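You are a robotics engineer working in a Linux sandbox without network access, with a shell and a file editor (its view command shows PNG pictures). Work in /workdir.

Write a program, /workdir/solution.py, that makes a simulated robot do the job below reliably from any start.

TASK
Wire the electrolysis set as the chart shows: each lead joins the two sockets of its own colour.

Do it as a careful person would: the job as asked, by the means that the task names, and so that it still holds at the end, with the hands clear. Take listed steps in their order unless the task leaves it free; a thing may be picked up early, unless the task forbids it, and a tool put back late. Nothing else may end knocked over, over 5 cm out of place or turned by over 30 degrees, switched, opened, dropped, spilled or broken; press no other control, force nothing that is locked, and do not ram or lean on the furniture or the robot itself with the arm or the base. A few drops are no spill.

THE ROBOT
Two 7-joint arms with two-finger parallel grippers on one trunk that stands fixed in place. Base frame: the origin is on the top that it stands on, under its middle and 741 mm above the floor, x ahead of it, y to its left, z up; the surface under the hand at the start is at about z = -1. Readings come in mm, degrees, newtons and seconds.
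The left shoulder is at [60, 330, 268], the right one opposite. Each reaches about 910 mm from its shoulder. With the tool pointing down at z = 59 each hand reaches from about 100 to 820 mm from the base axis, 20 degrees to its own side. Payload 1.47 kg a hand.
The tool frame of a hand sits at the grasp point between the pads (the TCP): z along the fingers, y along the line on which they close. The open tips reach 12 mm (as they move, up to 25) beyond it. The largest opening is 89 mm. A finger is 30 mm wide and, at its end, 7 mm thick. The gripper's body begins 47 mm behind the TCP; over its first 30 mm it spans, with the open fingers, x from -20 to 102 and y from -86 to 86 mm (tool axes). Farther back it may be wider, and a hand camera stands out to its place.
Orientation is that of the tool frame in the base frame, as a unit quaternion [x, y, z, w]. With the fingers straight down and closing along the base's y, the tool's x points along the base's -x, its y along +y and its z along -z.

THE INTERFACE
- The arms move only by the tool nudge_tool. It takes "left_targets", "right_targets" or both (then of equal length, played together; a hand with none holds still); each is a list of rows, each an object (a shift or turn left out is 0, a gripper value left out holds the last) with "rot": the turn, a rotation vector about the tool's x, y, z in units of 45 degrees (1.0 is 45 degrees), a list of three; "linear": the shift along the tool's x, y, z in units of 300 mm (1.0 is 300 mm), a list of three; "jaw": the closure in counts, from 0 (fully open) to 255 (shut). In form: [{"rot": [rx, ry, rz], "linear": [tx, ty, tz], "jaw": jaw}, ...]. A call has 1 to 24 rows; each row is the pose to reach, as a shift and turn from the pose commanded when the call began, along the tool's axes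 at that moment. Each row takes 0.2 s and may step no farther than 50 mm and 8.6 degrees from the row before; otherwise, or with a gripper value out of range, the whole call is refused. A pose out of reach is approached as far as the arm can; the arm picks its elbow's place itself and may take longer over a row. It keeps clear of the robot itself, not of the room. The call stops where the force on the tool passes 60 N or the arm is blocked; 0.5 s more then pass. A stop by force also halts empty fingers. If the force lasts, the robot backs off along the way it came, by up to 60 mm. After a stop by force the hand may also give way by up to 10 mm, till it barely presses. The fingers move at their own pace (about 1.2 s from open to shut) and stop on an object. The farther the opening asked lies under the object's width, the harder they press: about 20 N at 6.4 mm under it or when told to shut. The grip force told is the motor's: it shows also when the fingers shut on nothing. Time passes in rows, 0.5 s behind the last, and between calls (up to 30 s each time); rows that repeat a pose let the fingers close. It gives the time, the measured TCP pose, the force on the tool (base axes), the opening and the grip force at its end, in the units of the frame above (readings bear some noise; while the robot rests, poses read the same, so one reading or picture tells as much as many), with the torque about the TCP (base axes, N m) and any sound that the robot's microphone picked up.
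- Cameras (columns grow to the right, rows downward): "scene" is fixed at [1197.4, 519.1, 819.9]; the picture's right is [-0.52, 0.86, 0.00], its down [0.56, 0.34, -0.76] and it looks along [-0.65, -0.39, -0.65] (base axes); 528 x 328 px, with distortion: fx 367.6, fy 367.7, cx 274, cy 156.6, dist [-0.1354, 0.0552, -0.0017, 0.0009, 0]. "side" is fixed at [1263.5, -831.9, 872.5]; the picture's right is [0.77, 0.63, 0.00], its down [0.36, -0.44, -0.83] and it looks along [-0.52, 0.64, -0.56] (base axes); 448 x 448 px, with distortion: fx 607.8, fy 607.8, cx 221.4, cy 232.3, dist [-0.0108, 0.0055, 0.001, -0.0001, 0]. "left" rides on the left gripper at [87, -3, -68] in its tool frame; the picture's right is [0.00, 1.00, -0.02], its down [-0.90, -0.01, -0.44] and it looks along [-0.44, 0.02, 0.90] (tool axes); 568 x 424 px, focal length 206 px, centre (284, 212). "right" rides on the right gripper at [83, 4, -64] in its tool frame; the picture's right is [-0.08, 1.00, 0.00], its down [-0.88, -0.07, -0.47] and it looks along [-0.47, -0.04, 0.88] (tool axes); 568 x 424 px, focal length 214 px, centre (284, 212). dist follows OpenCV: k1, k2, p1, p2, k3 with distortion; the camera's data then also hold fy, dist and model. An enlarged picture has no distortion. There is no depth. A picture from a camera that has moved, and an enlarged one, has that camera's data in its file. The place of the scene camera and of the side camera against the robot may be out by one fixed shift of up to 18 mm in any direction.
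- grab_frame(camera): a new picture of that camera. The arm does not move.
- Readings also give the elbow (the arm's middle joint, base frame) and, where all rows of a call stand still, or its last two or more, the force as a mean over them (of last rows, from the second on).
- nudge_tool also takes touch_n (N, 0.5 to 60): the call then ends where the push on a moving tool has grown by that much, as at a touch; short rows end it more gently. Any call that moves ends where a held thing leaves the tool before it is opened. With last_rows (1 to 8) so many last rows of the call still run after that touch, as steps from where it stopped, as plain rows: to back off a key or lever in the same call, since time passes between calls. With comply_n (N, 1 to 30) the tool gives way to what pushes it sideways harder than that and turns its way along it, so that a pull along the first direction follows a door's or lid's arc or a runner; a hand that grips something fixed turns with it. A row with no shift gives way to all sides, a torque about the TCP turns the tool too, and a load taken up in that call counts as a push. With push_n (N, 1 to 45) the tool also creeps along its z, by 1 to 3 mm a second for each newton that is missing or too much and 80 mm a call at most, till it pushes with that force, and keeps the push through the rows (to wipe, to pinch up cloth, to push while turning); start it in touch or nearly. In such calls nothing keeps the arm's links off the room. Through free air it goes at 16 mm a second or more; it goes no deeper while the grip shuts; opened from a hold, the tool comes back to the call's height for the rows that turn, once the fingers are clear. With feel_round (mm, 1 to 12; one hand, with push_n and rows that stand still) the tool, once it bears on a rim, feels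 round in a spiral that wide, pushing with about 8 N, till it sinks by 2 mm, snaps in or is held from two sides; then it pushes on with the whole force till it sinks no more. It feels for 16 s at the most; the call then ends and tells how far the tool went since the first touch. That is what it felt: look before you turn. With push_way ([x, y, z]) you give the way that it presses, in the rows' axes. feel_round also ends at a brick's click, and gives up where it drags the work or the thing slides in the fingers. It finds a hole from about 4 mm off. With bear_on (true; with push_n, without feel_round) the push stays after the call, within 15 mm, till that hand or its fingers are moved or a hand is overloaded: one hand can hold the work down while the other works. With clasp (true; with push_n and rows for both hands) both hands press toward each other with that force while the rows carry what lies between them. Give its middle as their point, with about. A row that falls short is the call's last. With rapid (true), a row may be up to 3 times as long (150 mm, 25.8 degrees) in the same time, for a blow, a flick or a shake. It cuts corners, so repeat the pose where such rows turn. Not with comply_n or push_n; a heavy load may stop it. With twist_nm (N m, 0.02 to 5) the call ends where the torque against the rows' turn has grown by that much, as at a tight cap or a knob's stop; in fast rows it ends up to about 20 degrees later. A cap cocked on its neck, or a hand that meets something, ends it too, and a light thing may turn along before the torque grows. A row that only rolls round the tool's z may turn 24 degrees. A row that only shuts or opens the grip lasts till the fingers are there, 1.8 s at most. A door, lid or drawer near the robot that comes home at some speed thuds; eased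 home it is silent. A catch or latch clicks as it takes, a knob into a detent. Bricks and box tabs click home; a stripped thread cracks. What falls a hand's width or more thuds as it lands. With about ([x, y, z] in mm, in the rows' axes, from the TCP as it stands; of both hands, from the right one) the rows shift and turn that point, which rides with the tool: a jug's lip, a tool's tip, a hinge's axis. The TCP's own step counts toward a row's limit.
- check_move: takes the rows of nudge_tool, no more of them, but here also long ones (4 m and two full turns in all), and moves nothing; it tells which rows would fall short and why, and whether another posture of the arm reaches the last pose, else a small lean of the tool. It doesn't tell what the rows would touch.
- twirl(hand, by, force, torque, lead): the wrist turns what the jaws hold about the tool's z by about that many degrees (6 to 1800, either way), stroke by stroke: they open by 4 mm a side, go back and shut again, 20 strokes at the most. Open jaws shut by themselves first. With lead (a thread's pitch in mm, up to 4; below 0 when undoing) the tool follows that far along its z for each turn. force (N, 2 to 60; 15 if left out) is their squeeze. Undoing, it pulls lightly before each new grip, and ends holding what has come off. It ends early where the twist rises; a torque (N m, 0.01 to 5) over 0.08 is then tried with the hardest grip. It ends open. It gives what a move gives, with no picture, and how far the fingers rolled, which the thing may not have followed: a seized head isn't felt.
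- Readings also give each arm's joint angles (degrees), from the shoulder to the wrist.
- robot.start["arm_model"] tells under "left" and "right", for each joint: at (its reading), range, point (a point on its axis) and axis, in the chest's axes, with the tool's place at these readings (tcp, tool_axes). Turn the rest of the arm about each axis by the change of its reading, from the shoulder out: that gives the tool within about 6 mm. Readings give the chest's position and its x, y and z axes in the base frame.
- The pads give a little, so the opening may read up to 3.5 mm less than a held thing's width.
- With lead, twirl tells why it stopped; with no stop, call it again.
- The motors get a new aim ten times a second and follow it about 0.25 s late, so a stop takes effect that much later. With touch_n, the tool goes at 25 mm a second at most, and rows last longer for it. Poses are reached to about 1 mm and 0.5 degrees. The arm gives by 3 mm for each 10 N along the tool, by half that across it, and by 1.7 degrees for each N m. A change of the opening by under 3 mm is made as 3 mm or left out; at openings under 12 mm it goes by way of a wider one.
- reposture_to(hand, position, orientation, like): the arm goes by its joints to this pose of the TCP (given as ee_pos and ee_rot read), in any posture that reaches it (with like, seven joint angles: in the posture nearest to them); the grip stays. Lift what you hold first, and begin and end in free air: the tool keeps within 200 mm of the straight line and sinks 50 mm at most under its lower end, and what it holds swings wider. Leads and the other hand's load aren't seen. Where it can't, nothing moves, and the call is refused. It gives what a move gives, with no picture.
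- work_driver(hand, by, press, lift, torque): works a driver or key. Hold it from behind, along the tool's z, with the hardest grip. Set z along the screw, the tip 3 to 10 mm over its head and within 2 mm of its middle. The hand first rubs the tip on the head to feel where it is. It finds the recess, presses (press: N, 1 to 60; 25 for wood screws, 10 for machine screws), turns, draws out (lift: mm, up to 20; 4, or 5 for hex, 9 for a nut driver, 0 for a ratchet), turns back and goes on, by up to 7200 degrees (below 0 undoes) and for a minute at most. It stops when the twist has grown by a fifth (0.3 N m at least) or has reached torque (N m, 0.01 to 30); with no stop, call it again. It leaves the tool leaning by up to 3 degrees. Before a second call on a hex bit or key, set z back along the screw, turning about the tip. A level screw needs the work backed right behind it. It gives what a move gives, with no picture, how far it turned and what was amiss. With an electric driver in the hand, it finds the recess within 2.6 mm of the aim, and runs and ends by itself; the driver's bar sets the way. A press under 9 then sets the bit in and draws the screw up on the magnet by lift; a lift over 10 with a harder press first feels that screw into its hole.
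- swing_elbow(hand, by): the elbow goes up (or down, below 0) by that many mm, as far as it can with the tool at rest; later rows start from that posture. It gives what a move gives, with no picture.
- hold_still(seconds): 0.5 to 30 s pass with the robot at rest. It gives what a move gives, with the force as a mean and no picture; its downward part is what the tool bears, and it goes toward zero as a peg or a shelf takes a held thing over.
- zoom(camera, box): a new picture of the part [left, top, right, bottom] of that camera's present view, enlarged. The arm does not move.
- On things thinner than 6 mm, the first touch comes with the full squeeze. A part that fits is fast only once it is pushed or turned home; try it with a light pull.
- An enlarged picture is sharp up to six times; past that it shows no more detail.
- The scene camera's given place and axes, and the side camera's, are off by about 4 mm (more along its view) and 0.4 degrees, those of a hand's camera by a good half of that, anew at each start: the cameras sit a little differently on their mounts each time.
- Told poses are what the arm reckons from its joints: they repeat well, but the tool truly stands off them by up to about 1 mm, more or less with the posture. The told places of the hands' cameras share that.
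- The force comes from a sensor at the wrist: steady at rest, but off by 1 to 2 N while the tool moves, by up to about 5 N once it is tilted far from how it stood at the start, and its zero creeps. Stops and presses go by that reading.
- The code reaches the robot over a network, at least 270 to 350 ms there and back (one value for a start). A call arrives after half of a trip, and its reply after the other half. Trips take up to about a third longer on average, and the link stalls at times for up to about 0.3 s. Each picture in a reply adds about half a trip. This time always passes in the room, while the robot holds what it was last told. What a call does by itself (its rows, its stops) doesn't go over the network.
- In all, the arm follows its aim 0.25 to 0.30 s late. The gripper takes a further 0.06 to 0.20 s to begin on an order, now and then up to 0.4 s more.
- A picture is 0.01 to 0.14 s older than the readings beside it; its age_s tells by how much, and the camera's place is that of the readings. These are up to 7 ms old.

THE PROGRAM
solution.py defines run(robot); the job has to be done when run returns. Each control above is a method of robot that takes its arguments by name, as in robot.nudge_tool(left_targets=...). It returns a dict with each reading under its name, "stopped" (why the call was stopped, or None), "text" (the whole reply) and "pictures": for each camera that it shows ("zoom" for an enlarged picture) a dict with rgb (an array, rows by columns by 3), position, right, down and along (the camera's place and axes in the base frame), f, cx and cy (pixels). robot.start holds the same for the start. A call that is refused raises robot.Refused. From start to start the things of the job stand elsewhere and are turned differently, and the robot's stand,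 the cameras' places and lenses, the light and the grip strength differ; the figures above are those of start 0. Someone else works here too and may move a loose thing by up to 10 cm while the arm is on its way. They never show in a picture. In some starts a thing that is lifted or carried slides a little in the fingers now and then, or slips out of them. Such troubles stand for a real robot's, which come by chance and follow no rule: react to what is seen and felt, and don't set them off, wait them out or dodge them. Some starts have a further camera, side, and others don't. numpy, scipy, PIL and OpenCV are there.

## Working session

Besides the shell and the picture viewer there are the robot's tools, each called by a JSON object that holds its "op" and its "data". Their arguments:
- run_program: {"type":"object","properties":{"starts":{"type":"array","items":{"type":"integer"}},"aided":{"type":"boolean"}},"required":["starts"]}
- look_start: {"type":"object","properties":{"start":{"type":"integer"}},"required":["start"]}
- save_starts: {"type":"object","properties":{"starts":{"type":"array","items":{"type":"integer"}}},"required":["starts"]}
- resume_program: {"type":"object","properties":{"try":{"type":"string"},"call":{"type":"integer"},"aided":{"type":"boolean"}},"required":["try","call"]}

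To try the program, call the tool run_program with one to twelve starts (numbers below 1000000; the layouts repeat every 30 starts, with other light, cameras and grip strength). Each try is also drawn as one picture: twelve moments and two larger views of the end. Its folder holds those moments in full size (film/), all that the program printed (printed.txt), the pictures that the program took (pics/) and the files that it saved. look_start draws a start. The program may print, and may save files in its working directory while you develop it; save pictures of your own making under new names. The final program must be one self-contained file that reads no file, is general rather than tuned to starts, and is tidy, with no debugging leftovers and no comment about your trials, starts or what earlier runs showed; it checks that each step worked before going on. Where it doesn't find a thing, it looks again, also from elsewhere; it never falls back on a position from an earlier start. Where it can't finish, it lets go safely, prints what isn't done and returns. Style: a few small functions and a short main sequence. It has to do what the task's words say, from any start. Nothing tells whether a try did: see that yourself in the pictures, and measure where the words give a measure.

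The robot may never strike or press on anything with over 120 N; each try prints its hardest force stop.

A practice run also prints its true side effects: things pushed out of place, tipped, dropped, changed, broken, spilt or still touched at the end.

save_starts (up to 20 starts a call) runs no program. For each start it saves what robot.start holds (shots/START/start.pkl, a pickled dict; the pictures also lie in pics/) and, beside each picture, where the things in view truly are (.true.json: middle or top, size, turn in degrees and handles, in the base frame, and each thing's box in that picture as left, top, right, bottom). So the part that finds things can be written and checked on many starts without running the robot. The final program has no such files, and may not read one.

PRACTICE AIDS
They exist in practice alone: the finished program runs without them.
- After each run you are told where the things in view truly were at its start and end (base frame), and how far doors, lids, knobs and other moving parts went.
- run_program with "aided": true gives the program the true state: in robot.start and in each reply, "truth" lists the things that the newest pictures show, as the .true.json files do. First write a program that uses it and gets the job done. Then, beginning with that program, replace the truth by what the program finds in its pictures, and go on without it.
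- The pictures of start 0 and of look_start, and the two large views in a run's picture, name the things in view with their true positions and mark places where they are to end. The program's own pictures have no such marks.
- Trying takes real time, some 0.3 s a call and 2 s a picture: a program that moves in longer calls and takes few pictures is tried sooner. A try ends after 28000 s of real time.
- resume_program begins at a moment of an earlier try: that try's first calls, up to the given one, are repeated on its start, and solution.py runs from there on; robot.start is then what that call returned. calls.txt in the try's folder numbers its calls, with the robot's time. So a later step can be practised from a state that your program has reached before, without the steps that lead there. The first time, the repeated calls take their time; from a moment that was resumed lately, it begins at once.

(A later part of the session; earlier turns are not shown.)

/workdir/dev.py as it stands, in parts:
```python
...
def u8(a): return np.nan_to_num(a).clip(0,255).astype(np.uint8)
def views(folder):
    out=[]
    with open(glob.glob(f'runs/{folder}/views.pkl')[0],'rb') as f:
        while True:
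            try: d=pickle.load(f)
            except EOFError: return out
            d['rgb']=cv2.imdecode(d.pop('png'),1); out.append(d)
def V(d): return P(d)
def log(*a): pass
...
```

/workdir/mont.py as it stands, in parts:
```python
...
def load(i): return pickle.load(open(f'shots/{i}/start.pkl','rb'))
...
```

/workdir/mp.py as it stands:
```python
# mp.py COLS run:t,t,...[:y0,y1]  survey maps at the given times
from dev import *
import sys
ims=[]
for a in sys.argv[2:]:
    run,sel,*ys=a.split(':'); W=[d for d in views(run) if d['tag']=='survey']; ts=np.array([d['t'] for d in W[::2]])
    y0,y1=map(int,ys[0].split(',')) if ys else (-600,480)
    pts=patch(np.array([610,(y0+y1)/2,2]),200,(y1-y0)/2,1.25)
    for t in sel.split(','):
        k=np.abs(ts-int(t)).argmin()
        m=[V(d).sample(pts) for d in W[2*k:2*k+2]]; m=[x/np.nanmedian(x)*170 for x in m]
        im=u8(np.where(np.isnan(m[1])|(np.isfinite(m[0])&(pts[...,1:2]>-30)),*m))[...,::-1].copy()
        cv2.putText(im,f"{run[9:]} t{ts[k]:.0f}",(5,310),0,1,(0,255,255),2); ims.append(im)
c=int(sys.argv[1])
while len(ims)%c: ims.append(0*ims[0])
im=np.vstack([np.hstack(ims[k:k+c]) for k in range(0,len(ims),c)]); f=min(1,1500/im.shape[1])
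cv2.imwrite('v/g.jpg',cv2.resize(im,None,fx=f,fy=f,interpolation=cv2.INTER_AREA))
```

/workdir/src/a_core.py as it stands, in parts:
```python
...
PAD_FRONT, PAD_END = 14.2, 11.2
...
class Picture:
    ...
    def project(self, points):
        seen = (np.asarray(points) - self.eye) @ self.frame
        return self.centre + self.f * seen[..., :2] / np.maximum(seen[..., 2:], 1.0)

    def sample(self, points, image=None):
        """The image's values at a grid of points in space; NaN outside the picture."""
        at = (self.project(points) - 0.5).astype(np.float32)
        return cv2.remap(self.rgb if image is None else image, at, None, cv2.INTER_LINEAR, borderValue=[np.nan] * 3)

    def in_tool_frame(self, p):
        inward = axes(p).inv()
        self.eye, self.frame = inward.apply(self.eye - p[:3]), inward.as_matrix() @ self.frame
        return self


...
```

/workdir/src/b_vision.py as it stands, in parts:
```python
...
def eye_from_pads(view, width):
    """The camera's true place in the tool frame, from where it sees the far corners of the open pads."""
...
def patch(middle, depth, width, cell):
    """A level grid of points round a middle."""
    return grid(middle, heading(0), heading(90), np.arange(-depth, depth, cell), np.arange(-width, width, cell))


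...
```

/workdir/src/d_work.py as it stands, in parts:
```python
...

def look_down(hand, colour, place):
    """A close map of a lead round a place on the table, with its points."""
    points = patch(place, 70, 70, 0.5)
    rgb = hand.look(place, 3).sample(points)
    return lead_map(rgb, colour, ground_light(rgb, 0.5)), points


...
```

View /workdir/v/g.jpg

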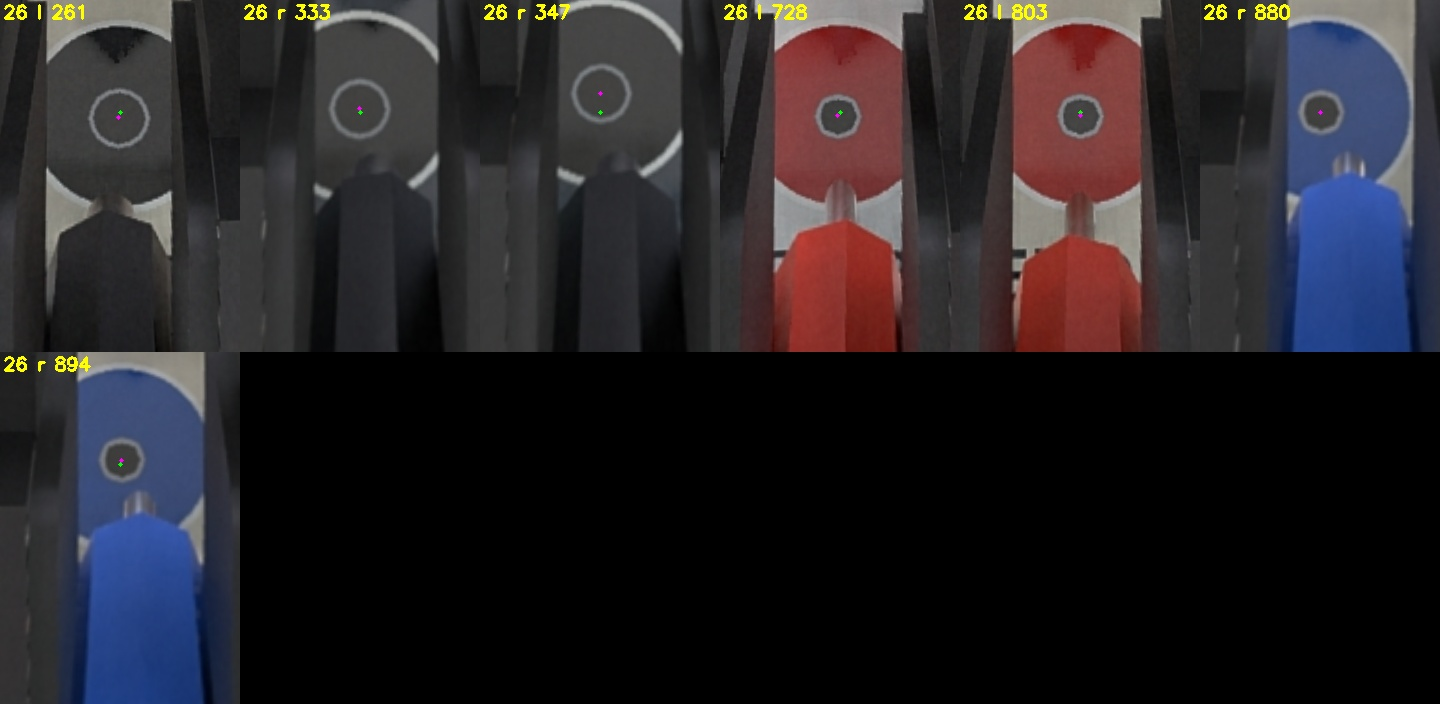

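View /workdir/v/a.png

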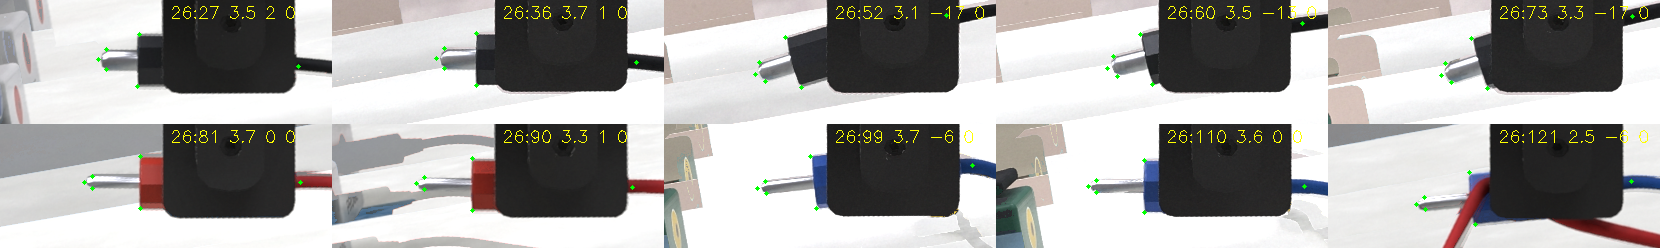

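```bash
cd /workdir && cat > t15.py <<'E'
from dev import *
import sys,re
ims=[]
for run in sys.argv[1:]:
  for d in views(run):
    if d['tag']!='calibrate': continue
    v=V(d).in_tool_frame(d['pose']); e=eye_from_pads(v,d['width']); print(run,d['hand'],e-v.eye,d['width']); v.eye=e
    row=[]
    for y in (-1,1):
        c=v.project([-PAD_FRONT,y*d['width']/2,PAD_END]); M=np.array([[4,0,140-4*(c[0]-.5)],[0,4,110-4*(c[1]-.5)]])
        im=cv2.warpAffine(u8(255*(d['rgb']/255)**.6)[...,::-1],M,(280,280),flags=cv2.INTER_CUBIC); cv2.circle(im,(140,110),2,(0,255,0),-1)
        for q in ([-PAD_FRONT,y*d['width']/2,PAD_END-12],[-PAD_FRONT+12,y*d['width']/2,PAD_END]): cv2.circle(im,tuple((M@[*(v.project(q)-.5),1]).round().astype(int).tolist()),2,(0,0,255),-1)
        row.append(im)
    ims.append(np.hstack(row))
cv2.imwrite('v/g.jpg',np.vstack([np.hstack(ims[k:k+2]) for k in range(0,len(ims),2)]))
E
python3 t15.py 025_start26 025_start5
python3 - <<'E'
import glob,re,numpy as np
for f in sorted(glob.glob('runs/01[57]*/log.txt')+glob.glob('runs/025*/log.txt')):
    z={'left':[],'right':[]}; out=[]; push=[]
    for l in open(f):
        w=l.split(); v=[float(x) for x in re.findall(r'-?\d+\.?\d*',l)][1:]
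        if w[1]=='PLAN': h=w[3]; c=w[2]
        if w[1]=='socket': z[h].append(v[2])
        if w[1]=='push': push.append(v[:2]+['True' in l])
        if w[1]=='eased':
            if push[-1][2]: out.append(c[:3]+'%.0f/%.0f'%(next((p[1] for p in push if p[0]>3),99),next((p[1] for p in push if p[0]>10),99)))
            push=[]
    print(f[5:16],'%.1f %.1f'%(np.median(z['left']),np.median(z['right'])),*out)
E
```

```text
025_start26 left [1.66 0.14 1.69] 88.7
025_start26 right [-0.76 -2.44 -4.05] 88.7
025_start5 left [-0.26  2.87  1.49] 88.8
025_start5 right [ 0.65 -2.12  0.13] 88.8
015_start0/ 40.5 40.3 bla3/99 bla5/99 red9/99 red9/99 blu11/99 blu9/99 yel2/99 yel19/99
015_start1/ 40.7 40.8 bla3/3 bla2/5 red5/10 red5/9 blu4/8 blu4/9 yel13/19
015_start3/ 36.0 35.4 bla2/5 red5/10 red21/21 blu4/9 blu5/9 yel4/19 yel11/20
015_start4/ 33.0 34.1 bla5/99 red2/99 red4/14 blu2/11 blu9/99 yel19/99 yel21/99
017_start13 50.7 32.4 bla2/6 bla3/5 red4/9 blu4/10 yel15/21
017_start17 33.6 34.8 bla10/99 bla6/99 red9/99 red9/14
017_start2/ 37.6 36.8 bla1/2 bla2/4 red5/9 red4/9 blu5/11 blu3/8 yel10/19 yel10/18
017_start8/ 33.6 34.0 bla3/4 bla2/4 red3/8 red4/9
025_start12 34.6 34.4 bla5/99 bla5/11 red8/15 red10/99 blu7/99 blu9/99 yel16/99 yel19/22
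025_start26 36.6 39.9 bla2/4 red4/8 red3/8
025_start47 31.2 32.8 bla2/6 bla3/10 red5/10 red10/12 blu7/9 blu5/10 yel19/21 yel18/21
025_start5/ 36.6 37.7 red5/9 red5/11 blu5/10 blu6/10 yel13/22 yel13/21
```

View /workdir/v/g.jpg

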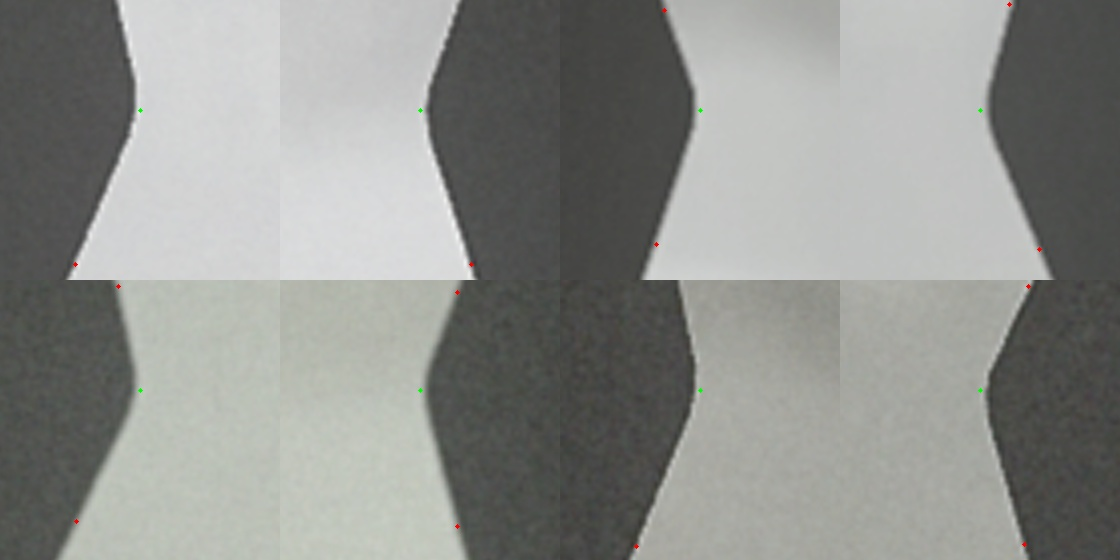

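```bash
cd /workdir && python3 - <<'E'
from dev import *
import re
for f in sorted(glob.glob('runs/01[57]*/log.txt')+glob.glob('runs/025*/log.txt')):
    z={'left':[],'right':[]}; tb=[]; e={'left':[],'right':[]}; ok=False
    for l in open(f):
        w=l.split(); v=[float(x) for x in re.findall(r'-?\d+\.?\d*',l)][1:]
        if w[1]=='PLAN': h=w[3]; c=w[2]
        if w[1]=='calibrated': tb.append(v[3])
        if w[1]=='socket' and v[2]<45: z[h].append((v[2],v[4]))
        if w[1]=='push': ok='True' in l
        if w[1]=='eased' and ok: e[h].append(v[4])
    T=views(f.split('/')[1])[1]['truth']; u=[t for t in T if 'unit' in str(t)[:80] or 'battery' in str(t)[:80]]
    print(f[5:16],tb,*['h %.1f r %.2f e %.1f |'%(np.median(z[h],0)[0]-t,np.median(z[h],0)[1],np.median(e[h])) for h,t in zip(z,tb) if z[h]],[t['size'] for t in u][:1])
E
```

```text
015_start0/ [-1.7, -1.6] h 42.2 r 11.16 e -1.0 | h 41.9 r 11.10 e -1.1 | [[193.0, 94.0, 88.0]]
015_start1/ [-2.0, -2.1] h 42.7 r 11.21 e -0.4 | h 42.9 r 11.22 e 0.2 | [[73.0, 95.0, 67.0]]
015_start3/ [-5.1, -5.0] h 41.1 r 11.02 e -1.4 | h 40.4 r 10.97 e -1.6 | [[71.0, 93.0, 66.0]]
015_start4/ [-8.0, -7.0] h 41.0 r 10.76 e -1.6 | h 41.1 r 10.84 e -0.7 | [[70.0, 92.0, 65.0]]
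017_start13 [-9.3, -9.2] h 41.0 r 10.74 e nan | h 41.6 r 10.72 e -0.4 | [[70.0, 91.0, 64.0]]
017_start17 [-8.6, -8.9] h 42.2 r 10.82 e -0.9 | h 43.7 r 10.87 e 0.6 | [[70.0, 92.0, 65.0]]
017_start2/ [-5.1, -6.1] h 42.7 r 11.34 e 0.0 | h 42.9 r 11.30 e -0.4 | [[196.0, 96.0, 89.0]]
017_start8/ [-9.0, -8.8] h 42.6 r 10.87 e 0.5 | h 42.8 r 10.88 e -0.6 | [[71.0, 92.0, 65.0]]
025_start12 [-7.7, -7.6] h 42.4 r 11.22 e -0.4 | h 42.0 r 11.21 e -0.3 | [[73.0, 95.0, 67.0]]
025_start26 [-4.7, -3.9] h 41.3 r 11.14 e -0.8 | h 43.8 r 11.11 e nan | [[72.0, 94.0, 66.0]]
025_start47 [-9.4, -8.3] h 40.6 r 10.80 e -0.8 | h 41.1 r 10.88 e -0.5 | [[70.0, 92.0, 65.0]]
025_start5/ [-4.5, -4.2] h 41.1 r 10.63 e 0.6 | h 41.9 r 10.76 e 1.7 | [[70.0, 91.0, 64.0]]
numpy/_core/fromnumeric.py:3860: RuntimeWarning: Mean of empty slice.
  return _methods._mean(a, axis=axis, dtype=dtype,
numpy/_core/_methods.py:144: RuntimeWarning: invalid value encountered in scalar divide
  ret = ret.dtype.type(ret / rcount)
```

```bash
cd /workdir && cat > t16.py <<'E'
# close views from above: t16.py run[:t0,t1] ...
from dev import *
import sys
ims=[]
for a in sys.argv[1:]:
  run,*tt=a.split(':'); t0,t1=map(int,tt[0].split(',')) if tt else (0,9999)
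  for d in views(run):
    if d['tag']=='look_down' and t0<=d['t']<=t1:
        im=u8(V(d).sample(patch(d['at'],70,70,.5)))[...,::-1].copy(); cv2.putText(im,f"{run[9:]} {d['hand'][0]} {d['t']:.0f}",(3,18),0,.6,(0,255,255),2); ims.append(im)
while len(ims)%5: ims.append(0*ims[0])
cv2.imwrite('v/a.png',np.vstack([np.hstack(ims[k:k+5]) for k in range(0,len(ims),5)]))
E
python3 t16.py 025_start5:50,70 025_start5:150,200  025_start47:720,740 025_start26:1077,1100; python3 mp.py 3 025_start5:56,153,260:0,660
python3 - <<'E'
import json,glob,numpy as np
for s in range(30):
    P={}
    for f in glob.glob(f'shots/{s}/pics/*.true.json'):
        j=json.load(open(f)); j=j if isinstance(j,list) else j.get('things',j)
        for t in j:
            n=t.get('name') or t.get('what')
            if n and 'plug' in n: P[(n[:3],*np.round(t['middle']))]=1
    K=list(P); o=[(a[0]+'-'+b[0],int(np.hypot(a[1]-b[1],a[2]-b[2]))) for i,a in enumerate(K) for b in K[:i] if np.hypot(a[1]-b[1],a[2]-b[2])<30]
    if o: print(s,o,end='; ')
E
```

```text
Traceback (most recent call last):
  File "<stdin>", line 8, in <module>
KeyError: 'middle'
```

View /workdir/v/a.png

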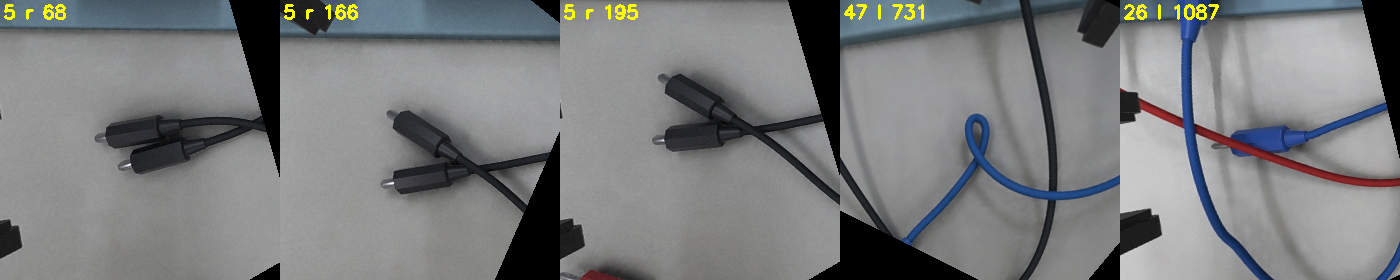

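View /workdir/v/g.jpg

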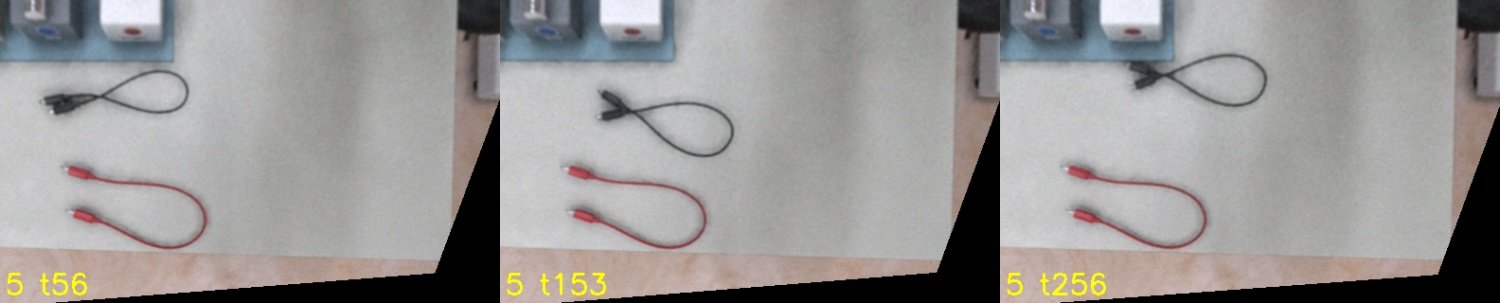

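```bash
cd /workdir; awk '$1<=230' runs/025_start5/log.txt | grep "plug b\|fine" | cut -c1-75 | tr -s ' ' | sed 's/plug black//;s/clutter/c/' | awk '!s[$2 $3]++' | head -14 | tr '\n' ';'; echo; awk '$1>=720 && $1<=760' runs/025_start47/log.txt | grep "plug b\|fine\|PLAN" | cut -c1-75 | tr -s ' '; awk '$1>=460 && $1<=500' runs/025_start47/log.txt | grep "plug r" | cut -c1-75 | tr -s ' '; grep -h fine runs/01[57]*/log.txt runs/025*/log.txt | awk '{print $3}' | sort | uniq -c | awk '{printf "%s:%s ",$2,$1}'; echo
python3 - <<'E'
import glob,re,numpy as np
o=[]
for f in sorted(glob.glob('runs/01[57]*/log.txt')+glob.glob('runs/025*/log.txt')):
    push=[]
    for l in open(f):
        w=l.split(); v=[float(x) for x in re.findall(r'-?\d+\.?\d*',l)][1:]
        if w[1]=='push': push.append(v[:4]+['True' in l])
        if w[1]=='eased':
            p=np.array(push); push=[]
            if p[-1,4] and p[:,0].max()>17: o.append('%.0f:%.1f'%(p[:,0].max(),p[:,3].min()))
print(*sorted(o))
E
python3 mp.py 3 025_start47:466,720,1020:-400,400
```

```text
 56  0.78 [372.5 612.5 2.8] -180.0 c 0.0 curl 0.0; 56  0.63 [542.5 72.5 2.8] -80.0 c 0.43 curl -0.13; 56  0.62 [436.3 611.2 2.8] -10.0 c 0.17 curl 0.0; 68 fine 0.59 [538.5 68.5 2.8] -80.0; 85  0.81 [372.5 612.5 2.8] -180.0 c 0.0 curl 0.0; 85  0.67 [427.5 612.5 2.8] 0.0 c 0.08 curl 0.0; 85  0.62 [542.5 71.2 2.8] -80.0 c 0.45 curl -0.22; 96  0.72 [427.5 611.2 2.8] -10.0 c 0.14 curl 0.0; 96  0.63 [541.2 72.5 2.8] -80.0 c 0.47 curl -0.24; 96  0.59 [551.2 83.8 2.8] -70.0 c 0.41 curl -0.21; 110 fine 0.57 [549.8 80.2 2.8] -76.0; 126  0.77 [372.5 612.5 2.8] -180.0 c 0.0 curl 0.0; 126  0.61 [555. 83.8 2.8] -70.0 c 0.48 curl -0.01; 153  0.69 [561.2 147.5 2.8] -80.0 c 0.3 curl -0.27;
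 720 plug blue 0.88 [ 647.5 -133.8 -1.3] -40.0 clutter 0.11 curl -0.3
 720 plug blue 0.56 [580. -83.8 -1.3] 160.0 clutter 0.29 curl 1.13
 720 PLAN blue left 6 [580. -83.8 -1.3] True
 731 fine 0.54 [579.5 -86.2 -1.3] 164.0
 748 plug blue 0.86 [ 645. -132.5 -1.3] -40.0 clutter 0.09 curl -0.34
 748 plug blue 0.57 [582.5 -77.5 -1.3] 150.0 clutter 0.27 curl 1.54
 748 PLAN blue right 6 [ 645. -132.5 -1.3] False
 757 fine 0.88 [ 647. -135.5 -1.3] -44.0
 466 plug red 0.76 [518.8 23.8 -1.3] 150.0 clutter 0.22 curl 0.19
 466 plug red 0.76 [521.2 46.2 -1.3] 160.0 clutter 0.37 curl -0.31
 494 plug red 0.9 [560. 117.5 -1.3] 160.0 clutter 0.0 curl -0.57
 494 plug red 0.85 [528.8 37.5 -1.3] 170.0 clutter 0.0 curl 0.43
0.54:1 0.56:1 0.57:1 0.59:3 0.61:1 0.65:1 0.67:1 0.73:1 0.74:3 0.75:1 0.76:2 0.77:4 0.78:1 0.79:9 0.8:7 0.81:4 0.82:7 0.83:5 0.84:3 0.85:1 0.86:3 0.87:10 0.88:8 0.89:16 0.9:26 0.91:16 0.92:7 0.93:2 
17:-1.1 17:-2.4 18:-0.1 18:-0.3 18:-0.7 18:-1.2 18:-1.2 18:-1.3 19:-0.2 19:-0.6 19:-0.7 19:-1.1 20:-1.0 20:-1.2 20:-1.6 21:-0.2 21:-0.9 21:-1.1 21:-1.3 21:-1.6 21:-1.7 21:-2.0 21:-2.6 22:-1.8 22:-2.4 23:-0.6 23:-1.1 24:-0.2 25:-0.1 27:-2.1 27:-6.1
```

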